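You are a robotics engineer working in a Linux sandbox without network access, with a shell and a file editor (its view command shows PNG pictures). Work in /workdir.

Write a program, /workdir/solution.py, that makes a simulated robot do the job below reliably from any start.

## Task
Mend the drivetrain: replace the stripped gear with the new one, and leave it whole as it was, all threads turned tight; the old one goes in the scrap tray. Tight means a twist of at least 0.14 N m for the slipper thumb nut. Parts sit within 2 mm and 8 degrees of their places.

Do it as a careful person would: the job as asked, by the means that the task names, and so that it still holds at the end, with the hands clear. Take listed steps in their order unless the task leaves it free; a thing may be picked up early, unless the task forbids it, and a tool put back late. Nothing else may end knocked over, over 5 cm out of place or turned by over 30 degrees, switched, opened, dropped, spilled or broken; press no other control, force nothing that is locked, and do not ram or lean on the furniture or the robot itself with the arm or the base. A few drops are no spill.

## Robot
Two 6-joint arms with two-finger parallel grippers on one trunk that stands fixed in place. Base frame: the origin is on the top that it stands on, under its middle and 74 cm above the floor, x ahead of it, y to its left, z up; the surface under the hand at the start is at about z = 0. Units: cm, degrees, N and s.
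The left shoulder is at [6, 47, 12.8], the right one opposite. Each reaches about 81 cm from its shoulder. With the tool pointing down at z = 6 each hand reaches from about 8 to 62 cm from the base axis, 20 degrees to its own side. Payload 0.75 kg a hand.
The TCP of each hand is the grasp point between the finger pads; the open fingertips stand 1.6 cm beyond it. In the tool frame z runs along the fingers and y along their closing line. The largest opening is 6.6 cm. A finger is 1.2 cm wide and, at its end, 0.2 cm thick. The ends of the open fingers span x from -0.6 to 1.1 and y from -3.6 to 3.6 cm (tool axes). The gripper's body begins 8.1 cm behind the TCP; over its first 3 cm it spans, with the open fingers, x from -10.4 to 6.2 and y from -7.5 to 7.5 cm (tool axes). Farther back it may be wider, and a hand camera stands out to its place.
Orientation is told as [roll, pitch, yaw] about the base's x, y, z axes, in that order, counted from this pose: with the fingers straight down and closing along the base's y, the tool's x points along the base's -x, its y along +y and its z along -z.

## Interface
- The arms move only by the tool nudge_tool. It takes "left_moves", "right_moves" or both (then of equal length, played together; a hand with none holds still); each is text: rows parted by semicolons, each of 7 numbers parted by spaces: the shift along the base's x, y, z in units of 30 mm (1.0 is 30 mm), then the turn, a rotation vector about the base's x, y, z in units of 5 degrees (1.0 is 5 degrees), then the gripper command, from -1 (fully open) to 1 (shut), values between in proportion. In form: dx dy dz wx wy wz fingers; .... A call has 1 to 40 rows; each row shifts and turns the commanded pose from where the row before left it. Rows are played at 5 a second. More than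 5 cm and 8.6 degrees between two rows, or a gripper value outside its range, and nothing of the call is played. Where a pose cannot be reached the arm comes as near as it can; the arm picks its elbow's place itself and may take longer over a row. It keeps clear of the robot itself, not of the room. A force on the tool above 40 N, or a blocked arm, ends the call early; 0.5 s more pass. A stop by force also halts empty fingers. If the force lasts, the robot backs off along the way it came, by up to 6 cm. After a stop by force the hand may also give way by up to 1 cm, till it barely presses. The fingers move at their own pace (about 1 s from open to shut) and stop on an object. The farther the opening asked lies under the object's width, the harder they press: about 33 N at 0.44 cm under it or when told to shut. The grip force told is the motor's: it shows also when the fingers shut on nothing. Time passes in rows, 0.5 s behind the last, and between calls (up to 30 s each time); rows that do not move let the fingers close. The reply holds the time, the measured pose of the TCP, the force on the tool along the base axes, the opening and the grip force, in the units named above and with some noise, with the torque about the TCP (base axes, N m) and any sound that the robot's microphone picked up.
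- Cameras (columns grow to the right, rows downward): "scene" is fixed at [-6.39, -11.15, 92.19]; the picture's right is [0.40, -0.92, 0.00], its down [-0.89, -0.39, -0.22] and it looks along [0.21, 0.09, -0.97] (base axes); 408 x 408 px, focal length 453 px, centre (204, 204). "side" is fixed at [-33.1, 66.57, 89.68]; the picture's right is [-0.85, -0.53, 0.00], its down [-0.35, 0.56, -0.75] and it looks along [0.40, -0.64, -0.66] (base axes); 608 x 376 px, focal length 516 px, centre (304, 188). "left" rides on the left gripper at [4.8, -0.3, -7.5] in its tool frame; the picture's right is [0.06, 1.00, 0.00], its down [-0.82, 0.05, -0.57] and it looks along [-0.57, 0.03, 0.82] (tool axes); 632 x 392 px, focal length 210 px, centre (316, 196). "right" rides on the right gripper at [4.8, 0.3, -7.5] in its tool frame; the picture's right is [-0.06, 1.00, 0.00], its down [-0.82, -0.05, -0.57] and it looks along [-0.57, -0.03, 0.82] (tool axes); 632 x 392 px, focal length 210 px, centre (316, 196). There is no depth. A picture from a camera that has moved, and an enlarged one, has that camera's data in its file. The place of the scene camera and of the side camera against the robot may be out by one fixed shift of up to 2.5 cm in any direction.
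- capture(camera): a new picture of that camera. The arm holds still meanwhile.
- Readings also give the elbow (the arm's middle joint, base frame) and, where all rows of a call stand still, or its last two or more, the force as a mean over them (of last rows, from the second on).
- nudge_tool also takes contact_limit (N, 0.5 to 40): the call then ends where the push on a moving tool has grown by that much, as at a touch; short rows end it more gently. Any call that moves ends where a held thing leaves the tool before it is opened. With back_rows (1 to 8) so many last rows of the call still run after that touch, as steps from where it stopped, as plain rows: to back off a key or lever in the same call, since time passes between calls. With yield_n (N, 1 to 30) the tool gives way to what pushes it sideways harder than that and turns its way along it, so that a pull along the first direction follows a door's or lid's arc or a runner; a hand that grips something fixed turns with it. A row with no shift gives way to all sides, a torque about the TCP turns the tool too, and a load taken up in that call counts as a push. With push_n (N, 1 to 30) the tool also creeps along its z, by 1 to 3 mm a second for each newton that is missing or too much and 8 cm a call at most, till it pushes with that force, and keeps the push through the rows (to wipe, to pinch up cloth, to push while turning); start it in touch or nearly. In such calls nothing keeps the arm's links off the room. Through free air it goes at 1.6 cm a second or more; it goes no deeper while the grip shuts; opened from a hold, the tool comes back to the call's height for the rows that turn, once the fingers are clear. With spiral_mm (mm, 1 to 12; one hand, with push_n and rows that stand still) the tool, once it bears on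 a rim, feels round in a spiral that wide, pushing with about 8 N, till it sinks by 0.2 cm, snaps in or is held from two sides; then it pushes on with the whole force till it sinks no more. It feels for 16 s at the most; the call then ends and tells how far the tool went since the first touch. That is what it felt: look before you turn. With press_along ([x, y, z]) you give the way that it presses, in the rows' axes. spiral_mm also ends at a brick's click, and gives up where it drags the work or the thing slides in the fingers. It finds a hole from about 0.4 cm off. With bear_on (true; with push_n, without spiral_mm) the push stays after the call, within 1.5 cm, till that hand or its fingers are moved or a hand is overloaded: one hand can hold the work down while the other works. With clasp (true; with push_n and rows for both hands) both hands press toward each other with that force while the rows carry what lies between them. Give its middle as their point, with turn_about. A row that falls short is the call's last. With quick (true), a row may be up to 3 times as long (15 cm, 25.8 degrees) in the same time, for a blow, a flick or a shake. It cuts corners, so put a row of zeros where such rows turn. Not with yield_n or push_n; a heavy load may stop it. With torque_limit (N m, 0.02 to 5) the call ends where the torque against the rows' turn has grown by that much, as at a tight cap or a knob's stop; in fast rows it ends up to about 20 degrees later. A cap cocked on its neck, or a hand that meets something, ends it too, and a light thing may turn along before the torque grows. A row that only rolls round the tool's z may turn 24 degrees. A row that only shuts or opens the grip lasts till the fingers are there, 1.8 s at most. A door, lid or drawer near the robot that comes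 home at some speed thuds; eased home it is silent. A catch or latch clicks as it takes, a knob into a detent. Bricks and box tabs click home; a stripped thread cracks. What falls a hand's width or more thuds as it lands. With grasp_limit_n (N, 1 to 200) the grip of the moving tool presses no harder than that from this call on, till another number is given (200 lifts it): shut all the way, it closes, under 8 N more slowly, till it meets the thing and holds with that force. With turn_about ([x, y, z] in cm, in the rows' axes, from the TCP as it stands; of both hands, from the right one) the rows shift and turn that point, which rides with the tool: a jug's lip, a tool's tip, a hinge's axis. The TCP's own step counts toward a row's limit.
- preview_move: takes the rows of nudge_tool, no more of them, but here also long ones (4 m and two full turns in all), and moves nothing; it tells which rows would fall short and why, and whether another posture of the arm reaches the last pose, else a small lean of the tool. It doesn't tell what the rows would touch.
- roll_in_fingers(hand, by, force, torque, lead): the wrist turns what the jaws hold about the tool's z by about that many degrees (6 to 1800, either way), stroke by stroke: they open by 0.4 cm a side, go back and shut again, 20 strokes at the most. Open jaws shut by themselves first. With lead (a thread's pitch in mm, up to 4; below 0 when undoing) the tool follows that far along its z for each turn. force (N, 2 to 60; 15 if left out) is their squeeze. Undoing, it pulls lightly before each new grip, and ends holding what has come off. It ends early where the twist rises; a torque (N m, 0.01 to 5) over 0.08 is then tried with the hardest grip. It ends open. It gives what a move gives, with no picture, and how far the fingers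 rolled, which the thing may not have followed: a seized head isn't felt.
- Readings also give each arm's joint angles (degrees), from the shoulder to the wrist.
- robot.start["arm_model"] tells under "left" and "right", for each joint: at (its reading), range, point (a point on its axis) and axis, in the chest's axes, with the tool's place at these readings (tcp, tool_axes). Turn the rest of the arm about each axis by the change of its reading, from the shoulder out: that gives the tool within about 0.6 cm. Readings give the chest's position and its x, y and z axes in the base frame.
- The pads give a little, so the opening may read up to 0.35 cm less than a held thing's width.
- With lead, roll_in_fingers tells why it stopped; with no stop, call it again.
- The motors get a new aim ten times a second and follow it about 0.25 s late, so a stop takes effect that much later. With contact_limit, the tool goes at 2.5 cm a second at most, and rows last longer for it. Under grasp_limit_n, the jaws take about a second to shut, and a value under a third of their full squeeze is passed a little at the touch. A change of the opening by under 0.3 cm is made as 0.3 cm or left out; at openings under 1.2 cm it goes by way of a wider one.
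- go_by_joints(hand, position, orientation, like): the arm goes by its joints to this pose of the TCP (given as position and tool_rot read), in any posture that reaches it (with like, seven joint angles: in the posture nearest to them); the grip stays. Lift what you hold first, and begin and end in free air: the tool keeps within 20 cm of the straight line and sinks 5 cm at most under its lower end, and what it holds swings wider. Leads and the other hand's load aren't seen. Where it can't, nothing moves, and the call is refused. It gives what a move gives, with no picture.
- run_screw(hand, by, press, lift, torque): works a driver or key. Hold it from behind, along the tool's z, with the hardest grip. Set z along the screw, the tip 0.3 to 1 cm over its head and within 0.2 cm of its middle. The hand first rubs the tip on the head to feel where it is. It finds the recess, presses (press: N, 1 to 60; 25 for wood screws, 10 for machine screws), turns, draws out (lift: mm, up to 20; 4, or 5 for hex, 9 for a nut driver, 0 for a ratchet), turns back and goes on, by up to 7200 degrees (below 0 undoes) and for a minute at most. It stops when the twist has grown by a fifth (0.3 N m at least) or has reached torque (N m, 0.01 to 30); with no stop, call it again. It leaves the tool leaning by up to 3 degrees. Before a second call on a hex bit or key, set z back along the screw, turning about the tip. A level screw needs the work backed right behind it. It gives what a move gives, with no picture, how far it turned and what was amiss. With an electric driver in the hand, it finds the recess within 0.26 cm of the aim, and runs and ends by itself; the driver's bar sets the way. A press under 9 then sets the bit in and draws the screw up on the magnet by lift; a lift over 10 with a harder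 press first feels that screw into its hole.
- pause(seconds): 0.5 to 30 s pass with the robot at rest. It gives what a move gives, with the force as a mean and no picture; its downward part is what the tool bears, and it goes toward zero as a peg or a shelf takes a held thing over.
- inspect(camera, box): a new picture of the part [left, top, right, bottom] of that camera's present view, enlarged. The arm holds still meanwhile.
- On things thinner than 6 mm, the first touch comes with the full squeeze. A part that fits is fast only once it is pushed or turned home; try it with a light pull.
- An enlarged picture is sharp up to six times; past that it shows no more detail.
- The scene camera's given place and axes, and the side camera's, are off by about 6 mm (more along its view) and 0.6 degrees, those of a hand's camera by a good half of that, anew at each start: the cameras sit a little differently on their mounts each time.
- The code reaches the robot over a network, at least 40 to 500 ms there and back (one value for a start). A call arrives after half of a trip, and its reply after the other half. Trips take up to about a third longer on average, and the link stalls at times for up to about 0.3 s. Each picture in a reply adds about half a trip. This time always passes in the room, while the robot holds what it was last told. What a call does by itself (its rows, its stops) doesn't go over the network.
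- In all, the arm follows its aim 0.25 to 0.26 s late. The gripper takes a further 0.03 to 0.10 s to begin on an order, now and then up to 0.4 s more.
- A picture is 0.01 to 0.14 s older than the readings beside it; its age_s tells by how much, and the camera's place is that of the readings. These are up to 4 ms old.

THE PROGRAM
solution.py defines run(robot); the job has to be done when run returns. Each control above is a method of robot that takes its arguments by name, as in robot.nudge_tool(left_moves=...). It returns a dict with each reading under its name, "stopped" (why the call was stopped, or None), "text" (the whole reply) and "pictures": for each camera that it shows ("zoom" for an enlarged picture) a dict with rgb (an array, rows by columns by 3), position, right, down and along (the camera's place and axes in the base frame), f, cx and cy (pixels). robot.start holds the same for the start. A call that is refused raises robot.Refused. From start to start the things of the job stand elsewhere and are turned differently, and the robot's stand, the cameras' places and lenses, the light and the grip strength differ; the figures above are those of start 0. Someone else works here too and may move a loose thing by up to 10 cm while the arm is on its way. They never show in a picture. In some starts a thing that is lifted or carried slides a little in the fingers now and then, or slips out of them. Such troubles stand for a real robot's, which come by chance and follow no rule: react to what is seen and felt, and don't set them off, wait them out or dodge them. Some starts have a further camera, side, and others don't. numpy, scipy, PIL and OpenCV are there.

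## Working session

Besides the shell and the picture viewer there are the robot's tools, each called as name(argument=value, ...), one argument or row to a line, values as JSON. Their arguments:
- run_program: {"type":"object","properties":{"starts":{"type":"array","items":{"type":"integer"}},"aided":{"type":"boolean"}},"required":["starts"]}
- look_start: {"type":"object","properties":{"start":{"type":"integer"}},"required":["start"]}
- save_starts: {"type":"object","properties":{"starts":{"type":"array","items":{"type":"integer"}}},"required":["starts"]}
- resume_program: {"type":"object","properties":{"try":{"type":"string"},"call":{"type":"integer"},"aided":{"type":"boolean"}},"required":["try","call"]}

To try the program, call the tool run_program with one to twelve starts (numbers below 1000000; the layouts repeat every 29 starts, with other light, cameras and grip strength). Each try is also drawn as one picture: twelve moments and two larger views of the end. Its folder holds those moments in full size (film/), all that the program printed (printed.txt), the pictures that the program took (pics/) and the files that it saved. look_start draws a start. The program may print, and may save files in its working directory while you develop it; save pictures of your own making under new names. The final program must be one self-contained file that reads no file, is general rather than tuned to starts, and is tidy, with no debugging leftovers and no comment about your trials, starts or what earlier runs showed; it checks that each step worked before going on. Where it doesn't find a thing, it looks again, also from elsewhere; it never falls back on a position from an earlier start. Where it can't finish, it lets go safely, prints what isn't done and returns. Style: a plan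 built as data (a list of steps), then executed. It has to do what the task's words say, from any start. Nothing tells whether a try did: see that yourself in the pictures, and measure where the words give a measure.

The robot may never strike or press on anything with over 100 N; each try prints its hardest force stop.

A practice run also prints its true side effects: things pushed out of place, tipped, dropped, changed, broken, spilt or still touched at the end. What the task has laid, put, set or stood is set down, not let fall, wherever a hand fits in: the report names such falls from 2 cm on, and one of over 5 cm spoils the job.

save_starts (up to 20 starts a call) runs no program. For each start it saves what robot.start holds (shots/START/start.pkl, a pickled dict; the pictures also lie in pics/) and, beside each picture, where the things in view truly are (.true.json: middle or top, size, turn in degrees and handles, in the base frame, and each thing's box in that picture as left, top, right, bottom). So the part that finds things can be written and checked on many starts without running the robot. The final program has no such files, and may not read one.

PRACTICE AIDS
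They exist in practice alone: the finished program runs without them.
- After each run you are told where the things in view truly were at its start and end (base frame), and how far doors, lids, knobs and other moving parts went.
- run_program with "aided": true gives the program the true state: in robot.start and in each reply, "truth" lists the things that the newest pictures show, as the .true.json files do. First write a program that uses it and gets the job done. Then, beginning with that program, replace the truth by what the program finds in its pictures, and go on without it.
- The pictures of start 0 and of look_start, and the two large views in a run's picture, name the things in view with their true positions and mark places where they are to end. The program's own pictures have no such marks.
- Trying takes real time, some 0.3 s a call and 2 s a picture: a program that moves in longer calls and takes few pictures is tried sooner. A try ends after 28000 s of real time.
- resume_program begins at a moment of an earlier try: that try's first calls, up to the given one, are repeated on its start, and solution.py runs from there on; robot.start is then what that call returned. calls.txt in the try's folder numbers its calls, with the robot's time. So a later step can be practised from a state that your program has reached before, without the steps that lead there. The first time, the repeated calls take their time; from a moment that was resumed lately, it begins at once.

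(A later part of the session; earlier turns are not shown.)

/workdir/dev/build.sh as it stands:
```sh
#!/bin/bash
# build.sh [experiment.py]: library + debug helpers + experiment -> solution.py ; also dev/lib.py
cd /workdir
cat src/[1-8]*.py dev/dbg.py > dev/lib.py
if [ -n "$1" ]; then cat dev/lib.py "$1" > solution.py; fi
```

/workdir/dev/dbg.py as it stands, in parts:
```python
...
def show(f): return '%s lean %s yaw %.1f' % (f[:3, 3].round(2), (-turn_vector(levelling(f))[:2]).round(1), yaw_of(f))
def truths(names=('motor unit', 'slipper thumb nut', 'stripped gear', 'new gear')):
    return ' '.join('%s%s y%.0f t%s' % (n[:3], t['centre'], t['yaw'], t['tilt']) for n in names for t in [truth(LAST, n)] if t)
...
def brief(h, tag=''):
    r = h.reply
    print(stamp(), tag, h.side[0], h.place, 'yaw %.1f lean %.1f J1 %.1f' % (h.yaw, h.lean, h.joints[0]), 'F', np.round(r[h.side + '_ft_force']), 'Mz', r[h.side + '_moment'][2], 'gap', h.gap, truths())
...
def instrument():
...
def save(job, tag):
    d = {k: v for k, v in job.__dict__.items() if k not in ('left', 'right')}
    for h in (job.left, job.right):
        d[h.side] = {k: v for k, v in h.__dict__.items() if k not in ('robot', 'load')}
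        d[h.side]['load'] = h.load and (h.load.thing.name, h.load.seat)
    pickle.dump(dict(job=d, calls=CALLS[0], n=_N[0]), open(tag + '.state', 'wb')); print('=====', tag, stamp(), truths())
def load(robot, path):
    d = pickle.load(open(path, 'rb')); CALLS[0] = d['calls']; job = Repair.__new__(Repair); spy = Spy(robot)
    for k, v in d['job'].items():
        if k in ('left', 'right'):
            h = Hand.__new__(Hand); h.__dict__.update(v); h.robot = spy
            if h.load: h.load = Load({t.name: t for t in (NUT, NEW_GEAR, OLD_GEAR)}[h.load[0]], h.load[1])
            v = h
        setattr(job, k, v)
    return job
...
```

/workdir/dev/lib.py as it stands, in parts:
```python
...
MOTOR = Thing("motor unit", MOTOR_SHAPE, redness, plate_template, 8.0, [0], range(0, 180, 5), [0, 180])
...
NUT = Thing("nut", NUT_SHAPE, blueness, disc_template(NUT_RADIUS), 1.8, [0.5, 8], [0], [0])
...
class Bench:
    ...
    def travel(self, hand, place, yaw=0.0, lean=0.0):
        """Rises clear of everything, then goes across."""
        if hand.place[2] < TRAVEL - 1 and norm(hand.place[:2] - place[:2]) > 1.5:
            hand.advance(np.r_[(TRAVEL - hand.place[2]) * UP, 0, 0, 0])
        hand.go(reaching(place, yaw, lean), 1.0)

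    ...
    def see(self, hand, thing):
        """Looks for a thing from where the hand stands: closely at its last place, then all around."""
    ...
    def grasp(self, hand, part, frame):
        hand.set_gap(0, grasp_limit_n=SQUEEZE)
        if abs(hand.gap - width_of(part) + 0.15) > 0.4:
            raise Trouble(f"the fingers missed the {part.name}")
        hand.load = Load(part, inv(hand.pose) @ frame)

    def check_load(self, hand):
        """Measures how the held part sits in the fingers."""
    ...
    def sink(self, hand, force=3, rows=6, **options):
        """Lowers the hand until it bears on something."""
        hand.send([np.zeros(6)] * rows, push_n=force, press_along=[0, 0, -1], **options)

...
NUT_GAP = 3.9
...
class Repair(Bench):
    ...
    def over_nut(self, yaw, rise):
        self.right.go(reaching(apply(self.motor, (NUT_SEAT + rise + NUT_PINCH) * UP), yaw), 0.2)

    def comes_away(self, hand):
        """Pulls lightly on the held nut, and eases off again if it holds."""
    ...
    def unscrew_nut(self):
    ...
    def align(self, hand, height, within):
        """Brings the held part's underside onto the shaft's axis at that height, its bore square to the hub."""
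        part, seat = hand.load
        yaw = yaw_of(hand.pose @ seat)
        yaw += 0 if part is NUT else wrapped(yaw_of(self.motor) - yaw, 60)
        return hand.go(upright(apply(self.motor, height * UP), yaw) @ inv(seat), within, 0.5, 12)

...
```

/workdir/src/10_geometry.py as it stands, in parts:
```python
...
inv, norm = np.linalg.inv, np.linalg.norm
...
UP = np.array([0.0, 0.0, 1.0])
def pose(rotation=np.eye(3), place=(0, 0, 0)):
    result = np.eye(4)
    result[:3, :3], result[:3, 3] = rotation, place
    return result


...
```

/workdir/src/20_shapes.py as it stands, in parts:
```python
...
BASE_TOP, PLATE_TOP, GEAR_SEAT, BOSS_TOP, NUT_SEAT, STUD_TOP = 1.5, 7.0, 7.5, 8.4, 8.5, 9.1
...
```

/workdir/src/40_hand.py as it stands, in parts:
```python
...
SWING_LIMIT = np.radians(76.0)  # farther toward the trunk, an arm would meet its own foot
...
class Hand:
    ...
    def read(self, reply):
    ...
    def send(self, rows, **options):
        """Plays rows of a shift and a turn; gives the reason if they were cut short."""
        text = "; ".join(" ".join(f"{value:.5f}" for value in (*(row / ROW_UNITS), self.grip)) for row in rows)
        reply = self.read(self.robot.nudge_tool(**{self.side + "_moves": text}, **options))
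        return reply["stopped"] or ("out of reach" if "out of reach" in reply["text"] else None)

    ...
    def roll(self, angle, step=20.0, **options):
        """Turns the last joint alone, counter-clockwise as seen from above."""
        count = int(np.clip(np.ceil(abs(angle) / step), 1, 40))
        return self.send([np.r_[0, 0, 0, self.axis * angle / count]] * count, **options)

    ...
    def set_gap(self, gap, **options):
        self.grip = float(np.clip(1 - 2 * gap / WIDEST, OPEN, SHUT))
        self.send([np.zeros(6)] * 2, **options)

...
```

```bash
cd /workdir && cat runs/022_start15/printed.txt runs/022_start11/printed.txt | sed 's/ new\[.*//' | cut -c1-250
```

```text
   go l [18.  22.  24.1] in 1.0 n 1  [ 0.11 -0.1  -0.74  0.71 -0.42 -0.2 ]
   go l [24.  32.  22.1] in 1.0 n 1  [-0.06 -0.18 -0.14 -0.3   0.    0.5 ]
   go r [ 18.  -22.   24.1] in 1.0 n 1  [ 0.03  0.02  0.45  1.06 -0.5   0.1 ]
   go r [ 24.  -32.   22.1] in 1.0 n 1  [ 0.34 -0.01 -0.56 -0.31  1.5  -0.4 ]
   go r [21.4 -4.  22. ] in 1.0 n 2  [-0.14 -0.02  0.04  0.   -0.2  -0.  ]
  see v001 r motor unit [11.83 -2.33 -0.08] lean [-0.  0.] yaw -91.1 share 1.00 192 tilt [ 1.8 -0.3]
room -5.191646806741865
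===== found c11 t16 mot[11.7, -4.4, 4.5] y-87 t0 sli[11.6, -2.8, 9.2] y-87 t0 str[11.6, -2.8, 8.0] y-87 t0
   go r [12.1 -2.7 14.5] in 1.0 n 1  [ 0.39  0.22  0.07  1.7   1.02 -0.32]
  see v002 r motor unit [11.67 -2.95  0.04] lean [-0. -0.] yaw -90.9 share 0.94 206 tilt [ 1.2 -1.5]
   go r [12.  -3.3 11.6] in 0.2 n 1  [-0.05  0.14 -0.1   0.18  0.43  0.56]
  see v003 r motor unit [11.71 -2.95  0.07] lean [-0.  0.] yaw -91.0 share 0.97 198 tilt [ 1.2 -1.5]
   go r [12.  -3.3  9.1] in 0.15 n 1  [ 0.03  0.06  0.02 -0.08 -0.21 -0.06]
  see v004 r motor unit [11.69 -2.9   0.13] lean [ 0. -0.] yaw -91.0 share 0.95 157 tilt [ 1.2 -1.6]
  grasp stripped gear [-0.14  0.02 -0.29] lean [ 0. -0.] yaw -38.0 gap 4.87
c19 t27 gripped r [11.755 -3.033  7.913] yaw -53.0 lean 26.2 J1 72.1 F [-1. -2.  0.] Mz -0.13 gap 4.87 mot[11.7, -4.4, 4.5] y-87 t0 sli[11.6, -2.8, 9.2] y-87 t0 str[11.6, -2.8, 8.0] y-87 t0
c20 t29 drag lag [ 1.44 -0.35 -0.01] r [11.768 -3.041  7.919] yaw -52.5 lean 26.9 J1 71.7 F [-7.  0. -0.] Mz -0.32 gap 4.87 mot[11.7, -4.4, 4.5] y-87 t0 sli[11.6, -2.8, 9.2] y-87 t0 str[11.6, -2.8, 8.0] y-87 t0
c21 t31 drag lag [ 2.87 -0.59 -0.04] r [11.801 -3.164  7.95 ] yaw -51.0 lean 27.0 J1 71.1 F [-12.  -2.   0.] Mz -0.29 gap 4.87 mot[11.7, -4.5, 4.5] y-87 t0 sli[11.6, -2.9, 9.2] y-87 t0 str[11.6, -2.9, 8.0] y-87 t0
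c22 t33 drag lag [ 4.01 -0.66 -0.08] r [12.115 -3.436  7.991] yaw -49.6 lean 27.1 J1 70.3 F [-16.  -4.  -0.] Mz -0.22 gap 4.87 mot[12.0, -4.8, 4.6] y-86 t1 sli[11.9, -3.2, 9.2] y-85 t1 str[11.9, -3.2, 8.0] y-85 t1
c23 t34 drag lag [ 4.4  -0.62 -0.09] r [13.197 -3.784  8.001] yaw -49.1 lean 27.0 J1 68.5 F [-18.  -8.   2.] Mz -0.2 gap 4.87 mot[13.1, -5.1, 4.6] y-85 t1 sli[13.0, -3.5, 9.3] y-85 t1 str[13.0, -3.5, 8.1] y-85 t1
c24 t36 drag lag [ 5.61 -0.93 -0.21] r [13.46  -3.752  8.124] yaw -48.9 lean 27.3 J1 67.8 F [-22.  -7.   4.] Mz -0.22 gap 4.87 mot[13.2, -5.1, 4.7] y-85 t3 sli[13.3, -3.5, 9.4] y-85 t3 str[13.2, -3.5, 8.2] y-85 t3
c25 t38 drag lag [ 5.32 -0.92 -0.19] r [15.222 -4.055  8.102] yaw -48.8 lean 27.1 J1 65.3 F [-22. -12.   6.] Mz -0.17 gap 4.87 mot[15.0, -5.4, 4.7] y-85 t3 sli[15.1, -3.8, 9.4] y-85 t2 str[15.0, -3.8, 8.2] y-85 t2
c26 t40 drag lag [ 4.63 -1.03 -0.15] r [17.381 -4.257  8.062] yaw -49.3 lean 27.1 J1 62.6 F [-20.  -8.   4.] Mz -0.26 gap 4.87 mot[17.1, -5.6, 4.7] y-86 t2 sli[17.2, -4.0, 9.3] y-86 t2 str[17.1, -4.0, 8.1] y-85 t2
c27 t42 drag lag [ 3.77 -1.05 -0.11] r [19.66  -4.711  8.021] yaw -49.6 lean 27.0 J1 59.6 F [-15.  -4.   2.] Mz -0.03 gap 4.87 mot[19.4, -6.0, 4.6] y-86 t1 sli[19.5, -4.4, 9.3] y-86 t1 str[19.4, -4.4, 8.1] y-86 t1
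c28 t46 unloaded r [19.526 -4.774  7.842] yaw -51.3 lean 26.1 J1 60.6 F [5. 3. 7.] Mz 0.53 gap 4.87 mot[19.4, -6.1, 4.5] y-86 t0 sli[19.3, -4.5, 9.2] y-86 t0 str[19.3, -4.5, 8.0] y-86 t0
c29 t47 open r [19.643 -4.713  7.81 ] yaw -53.3 lean 25.9 J1 60.6 F [2. 1. 2.] Mz 0.06 gap 6.57 mot[19.4, -6.1, 4.5] y-86 t0 sli[19.3, -4.5, 9.2] y-86 t0 str[19.3, -4.5, 8.0] y-86 t0
  see v005 r motor unit [19.38 -4.58  0.01] lean [-0.  0.] yaw -89.8 share 0.98 199 tilt [ 1.3 -1.7]
c31 t49 up r [19.643 -4.682 10.965] yaw -53.0 lean 26.4 J1 60.7 F [-1.  0. -8.] Mz -0.15 gap 6.57 mot[19.4, -6.1, 4.5] y-86 t0 sli[19.3, -4.5, 9.2] y-86 t0 str[19.3, -4.5, 8.0] y-86 t0
   go r [ 24.  -32.   22.1] in 1.0 n 2  [ 0.09  0.02 -0.04  0.08 -0.17 -0.53]
   go r [19.7 -5.  14.5] in 1.0 n 2  [-0.05 -0.12 -0.06 -0.36  0.01  0.35]
  see v006 r motor unit [19.35 -4.6   0.02] lean [ 0. -0.] yaw -89.6 share 0.96 212 tilt [ 1.4 -1.8]
   go r [19.7 -5.  11.5] in 0.2 n 2  [-0.12 -0.09  0.11  0.08 -0.28 -0.05]
  see v007 r motor unit [19.34 -4.61  0.01] lean [-0.  0.] yaw -89.7 share 0.96 190 tilt [ 1.4 -1.8]
   go r [19.7 -5.   9. ] in 0.15 n 2  [ 0.07  0.05  0.11  0.12  0.28 -0.1 ]
  see v008 r motor unit [19.34 -4.57  0.05] lean [-0.  0.] yaw -89.8 share 0.96 158 tilt [ 1.4 -1.8]
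  grasp stripped gear [-0.02 -0.03 -0.31] lean [-0.  0.] yaw -37.8 gap 4.87
c45 t69 gripped r [19.374 -4.574  7.868] yaw -51.9 lean 30.0 J1 59.5 F [2. 4. 1.] Mz 0.0 gap 4.87 mot[19.4, -6.1, 4.5] y-86 t0 sli[19.3, -4.5, 9.2] y-86 t0 str[19.3, -4.5, 8.0] y-86 t0
c46 t71 drag lag [-1.43  0.35  0.02] r [19.353 -4.557  7.848] yaw -52.4 lean 30.0 J1 59.6 F [11.  4.  6.] Mz 0.43 gap 4.87 mot[19.4, -6.1, 4.5] y-86 t0 sli[19.3, -4.5, 9.2] y-86 t0 str[19.3, -4.5, 8.0] y-86 t0
c47 t72 drag lag [-2.86  0.71  0.01] r [19.322 -4.558  7.856] yaw -53.7 lean 29.8 J1 60.0 F [16.  2.  5.] Mz 0.32 gap 4.87 mot[19.4, -6.1, 4.5] y-86 t0 sli[19.3, -4.5, 9.2] y-86 t0 str[19.3, -4.5, 8.0] y-86 t0
c48 t74 drag lag [-4.24  0.98  0.05] r [19.251 -4.467  7.815] yaw -55.9 lean 29.7 J1 60.5 F [19.  2.  5.] Mz 0.14 gap 4.87 mot[19.4, -6.1, 4.5] y-86 t0 sli[19.3, -4.5, 9.2] y-86 t0 str[19.3, -4.5, 8.0] y-86 t0
c49 t76 drag lag [-5.51  1.2   0.01] r [19.06  -4.338  7.854] yaw -57.9 lean 29.6 J1 61.1 F [22.  0.  5.] Mz 0.07 gap 4.85 mot[19.3, -6.1, 4.6] y-86 t1 sli[19.2, -4.5, 9.2] y-86 t1 str[19.2, -4.5, 8.0] y-86 t1
c50 t78 drag lag [-2.02  0.09  0.  ] r [14.108 -2.896  7.868] yaw -53.3 lean 30.0 J1 68.0 F [8. 6. 1.] Mz 0.32 gap 4.6 mot[15.7, -5.2, 4.7] y-65 t2 sli[14.9, -3.8, 9.4] y-65 t2 str[14.9, -3.8, 8.2] y-65 t2
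c51 t80 drag lag [-3.59  0.07  0.14] r [14.182 -2.718  7.727] yaw -55.3 lean 30.0 J1 68.2 F [18. 12.  1.] Mz 0.23 gap 4.58 mot[15.7, -5.1, 4.6] y-65 t1 sli[15.0, -3.7, 9.3] y-65 t1 str[15.0, -3.7, 8.1] y-65 t1
c52 t82 drag lag [-4.99  0.11  0.04] r [14.081 -2.716  7.827] yaw -56.7 lean 29.9 J1 68.8 F [21. 10.  3.] Mz 0.11 gap 4.56 mot[15.7, -5.2, 4.7] y-65 t2 sli[14.9, -3.8, 9.3] y-65 t2 str[14.9, -3.8, 8.1] y-65 t2
c53 t84 drag lag [-4.34  0.01  0.08] r [11.931 -2.569  7.789] yaw -55.6 lean 30.1 J1 71.6 F [18.  6.  4.] Mz 0.41 gap 4.51 mot[13.8, -5.1, 4.7] y-60 t2 sli[12.8, -3.8, 9.3] y-60 t2 str[12.9, -3.7, 8.1] y-60 t2
c54 t88 unloaded r [11.606 -2.622  7.682] yaw -52.9 lean 30.4 J1 70.9 F [-4. -4. -0.] Mz -0.38 gap 4.49 mot[13.5, -5.1, 4.5] y-58 t0 sli[12.6, -3.8, 9.2] y-57 t0 str[12.6, -3.7, 8.0] y-57 t0
c55 t89 open r [11.775 -2.744  7.681] yaw -52.0 lean 30.4 J1 70.6 F [-2. -4. -0.] Mz -0.18 gap 6.59 mot[13.5, -5.1, 4.5] y-58 t0 sli[12.6, -3.8, 9.2] y-57 t0 str[12.6, -3.7, 8.0] y-57 t0
  see v010 r motor unit WIDE [12.6  -3.95  0.  ] lean [-0. -0.] yaw -61.0 share 0.98 219 tilt [ 1.5 -1.9]
c58 t91 up r [11.998 -2.531 10.893] yaw -51.8 lean 29.6 J1 70.6 F [-0.  2. -7.] Mz -0.11 gap 6.59 mot[13.5, -5.1, 4.5] y-58 t0 sli[12.6, -3.8, 9.2] y-57 t0 str[12.6, -3.7, 8.0] y-57 t0
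   go r [ 24.  -32.   22.1] in 1.0 n 2  [ 0.    0.02 -0.12  0.   -0.39 -0.13]
   go l [18.  22.  24.1] in 1.0 n 1  [-0.02 -0.05 -0.61  0.49 -0.78 -0.  ]
   go l [24.  32.  22.1] in 1.0 n 1  [ 0.13 -0.27 -0.02 -0.3   0.8   0.2 ]
   go r [ 18.  -22.   24.1] in 1.0 n 1  [-0.08  0.14 -0.24 -0.5  -0.49  0.1 ]
   go r [ 24.  -32.   22.1] in 1.0 n 1  [ 0.16  0.11 -0.2   0.2   0.   -0.5 ]
   go r [21.4 -4.  22. ] in 1.0 n 1  [ 0.25 -0.09  0.96  1.13  0.59  0.4 ]
  see v001 r motor unit [15.63 -2.43  0.03] lean [ 0. -0.] yaw -101.9 share 0.95 210 tilt [-2.1  1. ]
room -1.6073442422581554
===== found c10 t16 mot[15.3, -3.8, 4.5] y-105 t0 sli[15.7, -2.3, 9.2] y-105 t0 str[15.7, -2.3, 8.0] y-105 t0
   go r [15.8 -2.8 14.5] in 1.0 n 1  [-0.06  0.35  0.08  1.28  1.03 -0.52]
  see v002 r motor unit [15.52 -2.07  0.08] lean [0. 0.] yaw -101.3 share 0.95 212 tilt [-1.4  2.7]
   go r [15.7 -2.4 11.7] in 0.2 n 1  [ 0.03  0.05 -0.15 -0.15  0.13  0.45]
  see v003 r motor unit [15.61 -2.07  0.15] lean [0. 0.] yaw -101.3 share 0.96 200 tilt [-1.2  2.7]
   go r [15.8 -2.4  9.2] in 0.15 n 3  [-0.01  0.03  0.08 -0.15  0.03  0.07]
  see v004 r motor unit [15.58 -2.06  0.06] lean [-0. -0.] yaw -101.3 share 0.94 139 tilt [-1.3  2.8]
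  grasp stripped gear [ 0.01 -0.01 -0.63] lean [0. 0.] yaw -37.4 gap 4.86
c20 t30 gripped r [15.591 -2.048  8.188] yaw -63.9 lean 20.3 J1 72.6 F [ 0.  7. -2.] Mz 0.01 gap 4.86 mot[15.3, -3.8, 4.5] y-105 t0 sli[15.7, -2.3, 9.2] y-105 t0 str[15.7, -2.3, 8.0] y-105 t0
c21 t32 drag lag [ 1.52 -0.15  0.01] r [15.523 -2.264  8.179] yaw -62.6 lean 20.4 J1 72.1 F [-5.  6. -5.] Mz -0.14 gap 4.86 mot[15.3, -4.0, 4.5] y-104 t0 sli[15.7, -2.5, 9.2] y-104 t0 str[15.7, -2.5, 8.0] y-104 t0
c22 t34 drag lag [ 2.81 -0.21 -0.04] r [15.708 -2.487  8.231] yaw -62.1 lean 20.7 J1 71.4 F [-10.  -1.  -4.] Mz -0.15 gap 4.86 mot[15.4, -4.2, 4.6] y-104 t1 sli[15.9, -2.7, 9.3] y-104 t1 str[15.9, -2.6, 8.1] y-104 t1
c23 t36 drag lag [ 2.65  0.12 -0.06] r [17.357 -3.043  8.25 ] yaw -61.5 lean 20.5 J1 69.0 F [-14. -16.  -1.] Mz -0.18 gap 4.86 mot[17.1, -4.7, 4.6] y-104 t1 sli[17.5, -3.2, 9.3] y-104 t1 str[17.5, -3.2, 8.1] y-103 t1
c24 t38 drag lag [ 2.79  0.05 -0.08] r [18.716 -3.018  8.271] yaw -62.2 lean 20.7 J1 67.1 F [-15. -13.  -2.] Mz -0.19 gap 4.86 mot[18.4, -4.7, 4.6] y-104 t1 sli[18.9, -3.2, 9.3] y-104 t1 str[18.9, -3.2, 8.1] y-104 t1
c25 t40 drag lag [ 2.84 -0.2  -0.07] r [19.813 -2.866  8.263] yaw -61.9 lean 20.9 J1 65.7 F [-14. -13.  -1.] Mz -0.11 gap 4.86 mot[19.5, -4.6, 4.6] y-104 t1 sli[20.0, -3.1, 9.3] y-104 t1 str[19.9, -3.1, 8.1] y-104 t1
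c26 t43 unloaded r [19.649 -2.834  8.191] yaw -62.5 lean 20.8 J1 66.5 F [ 7. 15. -4.] Mz 0.44 gap 4.86 mot[19.4, -4.6, 4.5] y-104 t0 sli[19.8, -3.0, 9.2] y-104 t0 str[19.8, -3.0, 8.0] y-104 t0
c27 t44 open r [19.67  -2.852  8.282] yaw -63.7 lean 20.9 J1 66.5 F [ 5. 12. -3.] Mz -0.04 gap 6.57 mot[19.4, -4.6, 4.5] y-104 t0 sli[19.8, -3.0, 9.2] y-104 t0 str[19.8, -3.0, 8.0] y-104 t0
  see v005 r motor unit [19.64 -2.82 -0.03] lean [-0. -0.] yaw -100.1 share 0.96 204 tilt [-1.2  2.8]
c29 t46 up r [19.765 -2.869 11.259] yaw -64.1 lean 20.4 J1 66.4 F [ 0.  1. -7.] Mz -0.08 gap 6.57 mot[19.4, -4.6, 4.5] y-104 t0 sli[19.8, -3.0, 9.2] y-104 t0 str[19.8, -3.0, 8.0] y-104 t0
   go r [ 24.  -32.   22.1] in 1.0 n 2  [-0.05 -0.08 -0.03  0.21 -0.42  0.07]
   go r [19.9 -3.3 14.5] in 1.0 n 2  [ 0.03 -0.18 -0.13 -0.17 -0.17  0.15]
  see v006 r motor unit [19.59 -2.86 -0.05] lean [ 0. -0.] yaw -100.5 share 0.96 211 tilt [-1.3  3.3]
   go r [19.8 -3.3 11.5] in 0.2 n 1  [ 0.05  0.08 -0.12 -0.14 -0.06  0.18]
  see v007 r motor unit [19.63 -2.9   0.01] lean [-0. -0.] yaw -100.4 share 0.95 191 tilt [-1.2  3.3]
   go r [19.9 -3.4  9. ] in 0.15 n 2  [ 0.05  0.04 -0.04 -0.07  0.09 -0.08]
  see v008 r motor unit [19.63 -2.85 -0.03] lean [ 0. -0.] yaw -100.2 share 0.95 160 tilt [-1.2  3.3]
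  grasp stripped gear [-0.14  0.02 -0.65] lean [0. 0.] yaw -37.8 gap 4.87
c42 t66 gripped r [19.676 -2.985  8.121] yaw -62.4 lean 28.3 J1 63.7 F [ 2.  7. -0.] Mz 0.15 gap 4.87 mot[19.4, -4.6, 4.5] y-104 t0 sli[19.8, -3.0, 9.2] y-104 t0 str[19.8, -3.0, 8.0] y-104 t0
c43 t69 drag lag [-1.45  0.34  0.01] r [19.666 -2.96   8.111] yaw -62.9 lean 28.2 J1 63.9 F [12. 12. -0.] Mz 0.42 gap 4.87 mot[19.4, -4.6, 4.5] y-104 t0 sli[19.8, -3.0, 9.2] y-104 t0 str[19.8, -3.0, 8.0] y-104 t0
c44 t70 drag lag [-2.84  0.64  0.  ] r [19.607 -2.907  8.118] yaw -64.1 lean 27.8 J1 64.5 F [16.  8.  1.] Mz 0.41 gap 4.89 mot[19.4, -4.6, 4.5] y-104 t0 sli[19.8, -3.0, 9.2] y-104 t0 str[19.8, -3.0, 8.0] y-104 t0
c45 t72 drag lag [-4.21  0.92 -0.05] r [19.517 -2.843  8.176] yaw -65.1 lean 27.6 J1 65.2 F [18.  8.  1.] Mz 0.27 gap 4.89 mot[19.3, -4.6, 4.6] y-104 t1 sli[19.7, -3.0, 9.2] y-104 t1 str[19.7, -3.0, 8.0] y-105 t1
c46 t74 drag lag [-2.51  0.53 -0.02] r [16.352 -2.125  8.143] yaw -64.2 lean 27.3 J1 69.6 F [8. 3. 0.] Mz 0.08 gap 4.89 mot[16.2, -3.8, 4.5] y-103 t0 sli[16.5, -2.3, 9.2] y-103 t0 str[16.5, -2.3, 8.0] y-104 t0
c47 t76 drag lag [-3.43  0.71 -0.01] r [16.318 -2.095  8.132] yaw -64.6 lean 27.2 J1 69.8 F [14.  5.  1.] Mz 0.35 gap 4.89 mot[16.1, -3.8, 4.5] y-103 t0 sli[16.5, -2.3, 9.2] y-103 t0 str[16.5, -2.3, 8.0] y-104 t0
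c48 t78 drag lag [-4.31  0.82 -0.03] r [16.277 -2.034  8.151] yaw -65.4 lean 27.0 J1 70.2 F [16.  3.  1.] Mz 0.23 gap 4.89 mot[16.1, -3.8, 4.5] y-103 t0 sli[16.5, -2.3, 9.2] y-103 t0 str[16.5, -2.3, 8.0] y-104 t0
c49 t79 drag lag [-5.03  0.86 -0.11] r [16.124 -1.96   8.229] yaw -66.5 lean 26.8 J1 70.8 F [18. -1.  2.] Mz 0.09 gap 4.9 mot[16.0, -3.8, 4.6] y-103 t1 sli[16.3, -2.2, 9.3] y-104 t1 str[16.4, -2.2, 8.1] y-104 t1
c50 t81 drag lag [-5.73  0.91 -0.11] r [16.094 -1.961  8.229] yaw -66.6 lean 26.8 J1 70.9 F [17. -1.  1.] Mz 0.01 gap 4.9 mot[16.0, -3.8, 4.6] y-103 t1 sli[16.3, -2.2, 9.3] y-104 t1 str[16.3, -2.3, 8.1] y-104 t1
  !! c51 None None ["right hand out of reach, approached as far as the arm can: row 1 (row 1: the arm would meet the robot's body; short by 0.3 cm and 0.0 degrees)"]
c51 t82 drag lag [-6.41  0.94 -0.11] r [16.086 -1.95   8.229] yaw -66.7 lean 26.8 J1 70.9 F [17. -0.  1.] Mz -0.01 gap 4.9 mot[16.0, -3.8, 4.6] y-104 t1 sli[16.3, -2.2, 9.3] y-104 t1 str[16.3, -2.2, 8.1] y-104 t1
c52 t87 unloaded r [14.114 -1.972  8.18 ] yaw -59.1 lean 28.1 J1 71.0 F [-15. -13.   0.] Mz -0.14 gap 4.87 mot[14.0, -3.7, 4.5] y-98 t0 sli[14.3, -2.1, 9.2] y-99 t0 str[14.3, -2.1, 8.0] y-99 t0
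c53 t89 open r [15.012 -1.912  8.311] yaw -60.1 lean 28.3 J1 69.9 F [-11. -10.  -1.] Mz -0.13 gap 6.59 mot[14.0, -3.7, 4.5] y-98 t0 sli[14.3, -2.1, 9.2] y-99 t0 str[14.3, -2.1, 8.0] y-99 t0
  see v009 r motor unit [14.15 -2.15  0.01] lean [-0. -0.] yaw -94.7 share 0.94 144 tilt [-1.3  3.2]
c55 t90 up r [17.554 -1.783 10.778] yaw -62.3 lean 27.9 J1 67.3 F [ 0.  2. -8.] Mz -0.14 gap 6.57 mot[14.0, -3.7, 4.5] y-98 t0 sli[14.3, -2.1, 9.2] y-99 t0 str[14.3, -2.1, 8.0] y-99 t0
   go r [ 24.  -32.   22.1] in 1.0 n 2  [ 0.09  0.09 -0.15  0.34 -0.02 -0.12]
```

```bash
cd /workdir && python - <<'EOF'
p='dev/dbg.py'; s=open(p).read()
s=s.replace("h.robot = spy\n","h.robot = spy; h.outward = np.array([np.sin(SWING_LIMIT), h.sign * np.cos(SWING_LIMIT), 0.0])\n")
s=s.replace("def truths(names=('motor unit', 'slipper thumb nut', 'stripped gear', 'new gear')):","NAMES = ['motor unit', 'slipper thumb nut', 'stripped gear', 'new gear']\ndef truths(names=NAMES):")
open(p,'w').write(s)
EOF
cat > dev/e.py <<'EOF'
def run(robot):
    instrument(); NAMES[:] = NAMES[:2]
    job = load(robot, '/workdir/runs/018_start0/unscrew_nut.state'); hand = job.right
    job.travel(hand, hand.place + UP, -60); job.travel(hand, hand.place, 105)
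    job.see(hand, MOTOR); job.check_load(hand)
    job.align(hand, STUD_TOP + 0.3, 0.1)
    job.see(hand, MOTOR); job.check_load(hand)
    job.align(hand, STUD_TOP + 0.3, 0.05)
    def rel(tag): print('   rel', show(inv(job.motor) @ hand.pose @ hand.load.seat)); brief(hand, tag)
    rel('aligned')
    job.sink(hand, 3, 6); print(hand.reply['text'][:600]); rel('sunk')
    hand.send([np.zeros(6)] * 3); rel('rest')
    for k in range(4):
        hand.roll(-45, push_n=3); rel('turned')
    print('comes away', job.comes_away(hand)); rel('pulled')
    for k in range(14):
        hand.load = None; hand.set_gap(NUT_GAP); hand.roll(105 - hand.yaw); job.see(hand, MOTOR)
        rise = max(0, 0.46 - 0.042 * k)
        job.over_nut(105, rise); job.grasp(hand, NUT, job.motor @ pose(place=(0, 0, NUT_SEAT + rise)))
        if k == 9: save(job, 'nearly')
        if k < 9: hand.roll(-190, torque_limit=0.12)
        else:
            for j in range(19):
                hand.roll(-10, 5)
EOF
dev/build.sh dev/e.py; python -c "import solution"
```

```text
(no output)
```

resume_program(
  try="runs/018_start0",
  call=87,
  aided=true,
)

```text
start 0: the program crashed; ended at 383 s after 190 calls; force stops 0; side effects: none; picture: runs/023_start0/film.png
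truly, at the start (base frame, cm): motor unit middle [19.8, -2.2, 4.5], turned -69.0 degrees; new gear middle [18.2, 19.0, 1.9], turned -96.0 degrees; slipper thumb nut middle [19.3, -0.7, 9.2], turned -69.0 degrees; stripped gear middle [19.3, -0.7, 8.0], turned -69.0 degrees; scrap top [16.3, -24.1, 0.4], turned -67.0 degrees; leaflet middle [43.0, 0.1, 13.3], turned -78.0 degrees; spares board middle [15.7, 19.2, 1.0], turned -96.0 degrees; scrap tray middle [16.3, -24.1, 1.4], turned -67.0 degrees; orange phase lead middle [40.4, -45.9, 1.0]; orange bullet plug middle [49.6, -43.7, 1.3], turned -90.0 degrees; second lead board middle [42.8, -45.9, 0.4], turned -90.0 degrees; orange bullet plug middle [49.6, -48.1, 1.3], turned -90.0 degrees; blue phase lead middle [40.4, 41.7, 1.0]; blue bullet plug middle [49.5, 39.5, 1.3], turned -90.0 degrees; blue bullet plug middle [49.5, 43.9, 1.3], turned -90.0 degrees; first lead board middle [42.8, 46.2, 0.4], turned -90.0 degrees
truly, at the end (base frame, cm): motor unit middle [21.5, 2.0, 4.5], turned -77.0 degrees; new gear middle [18.2, 19.0, 1.9], turned -96.0 degrees; slipper thumb nut middle [21.1, 3.6, 9.2], turned 42.0 degrees; stripped gear middle [21.1, 3.6, 8.0], turned -77.0 degrees; scrap top [16.3, -24.1, 0.4], turned -67.0 degrees; spares board middle [15.7, 19.2, 1.0], turned -96.0 degrees; leaflet middle [43.0, 0.1, 13.3], turned -78.0 degrees; scrap tray middle [16.3, -24.1, 1.4], turned -67.0 degrees; blue phase lead middle [40.4, 41.7, 1.0]; first lead board middle [42.8, 46.2, 0.4], turned -90.0 degrees; yellow phase lead middle [40.3, 50.7, 1.0]; blue bullet plug middle [49.5, 39.5, 1.3], turned -90.0 degrees; blue bullet plug middle [49.5, 43.9, 1.3], turned -90.0 degrees; yellow bullet plug middle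 [49.5, 48.5, 1.3], turned -90.0 degrees; yellow bullet plug middle [49.5, 52.9, 1.3], turned -90.0 degrees
5.5 F [-1.  6.  0.] Mz 0.16 gap 1.91 mot[19.1, -2.3, 4.5] y-70 t0 sli[18.6, -0.8, 9.2] y49 t0
c260 t360 roll -10 r [17.187 -0.149  9.67 ] yaw -22.7 lean -0.1 J1 75.6 F [-1.  0. -5.] Mz 0.21 gap 1.85 mot[19.2, -2.3, 4.5] y-71 t0 sli[18.6, -0.8, 9.2] y48 t0
c261 t362 roll -10 r [17.054  0.089  9.75 ] yaw -34.0 lean 0.4 J1 75.7 F [ 0. 11.  1.] Mz 0.0 gap 1.55 mot[19.1, -2.4, 4.5] y-71 t0 sli[18.6, -0.9, 9.2] y48 t0
c262 t363 roll -10 r [16.995  0.132  9.79 ] yaw -43.0 lean 0.6 J1 75.8 F [-3.  2. -4.] Mz 0.09 gap 1.39 mot[19.1, -2.5, 4.5] y-70 t0 sli[18.6, -1.0, 9.2] y48 t0
c263 t365 roll -10 r [16.985  0.193  9.89 ] yaw -53.9 lean 0.8 J1 75.8 F [-3.  4. -8.] Mz 0.05 gap 0.92 mot[19.0, -2.8, 4.5] y-69 t0 sli[18.5, -1.3, 9.2] y49 t0
c264 t366 roll -10 r [16.956  0.173  9.92 ] yaw -63.6 lean 0.9 J1 75.9 F [-2.  3. -3.] Mz 0.05 gap 0.66 mot[19.0, -2.9, 4.5] y-68 t0 sli[18.4, -1.5, 9.2] y50 t0
  !! c265 stopped in row 2 (right hand): the held thing left the tool; the commanded pose is now the measured one None []
c265 t368 roll -10 r [17.261  0.257 10.01 ] yaw -74.0 lean 1.2 J1 75.6 F [2. 8. 2.] Mz 0.02 gap 0.0 mot[18.9, -3.1, 4.5] y-67 t0 sli[18.2, -1.6, 9.2] y51 t0
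c266 t369 roll -10 r [17.272  0.278 10.01 ] yaw -83.5 lean 1.4 J1 75.6 F [ 3. 10.  3.] Mz 0.0 gap 0.0 mot[18.9, -3.1, 4.5] y-67 t0 sli[18.2, -1.6, 9.2] y51 t0
c268 t373 roll 189 r [16.161 -0.272 10.   ] yaw 103.3 lean 0.6 J1 76.7 F [ -7. -16.   2.] Mz -0.29 gap 3.76 mot[20.2, -0.5, 4.5] y-71 t0 sli[19.6, 1.0, 9.2] y47 t0
  see v019 r motor unit WIDE [18.9   1.4   0.15] lean [ 0. -0.] yaw -71.7 share 0.99 141 tilt [-2.4 -2.3]
   go r [18.9  1.4 10.7] in 0.2 n 6 FAILED [ 0.53 -0.11 -0.35 -0.37 -0.01 -0.43]
Traceback (most recent call last):
  File "solution.py", line 933, in run
    job.over_nut(105, rise); job.grasp(hand, NUT, job.motor @ pose(place=(0, 0, NUT_SEAT + rise)))
                             ~~~~~~~~~^^^^^^^^^^^^^^^^^^^^^^^^^^^^^^^^^^^^^^^^^^^^^^^^^^^^^^^^^^^^
  File "solution.py", line 877, in new
    c0 = CALLS[0]; out = old(self, *a, **k); after(self, a, k, out, CALLS[0] - c0); return out
                         ~~~^^^^^^^^^^^^^^^
  File "solution.py", line 676, in grasp
    raise Trouble(f"the fingers missed the {part.name}")
<run_path>.Trouble: the fingers missed the nut
```

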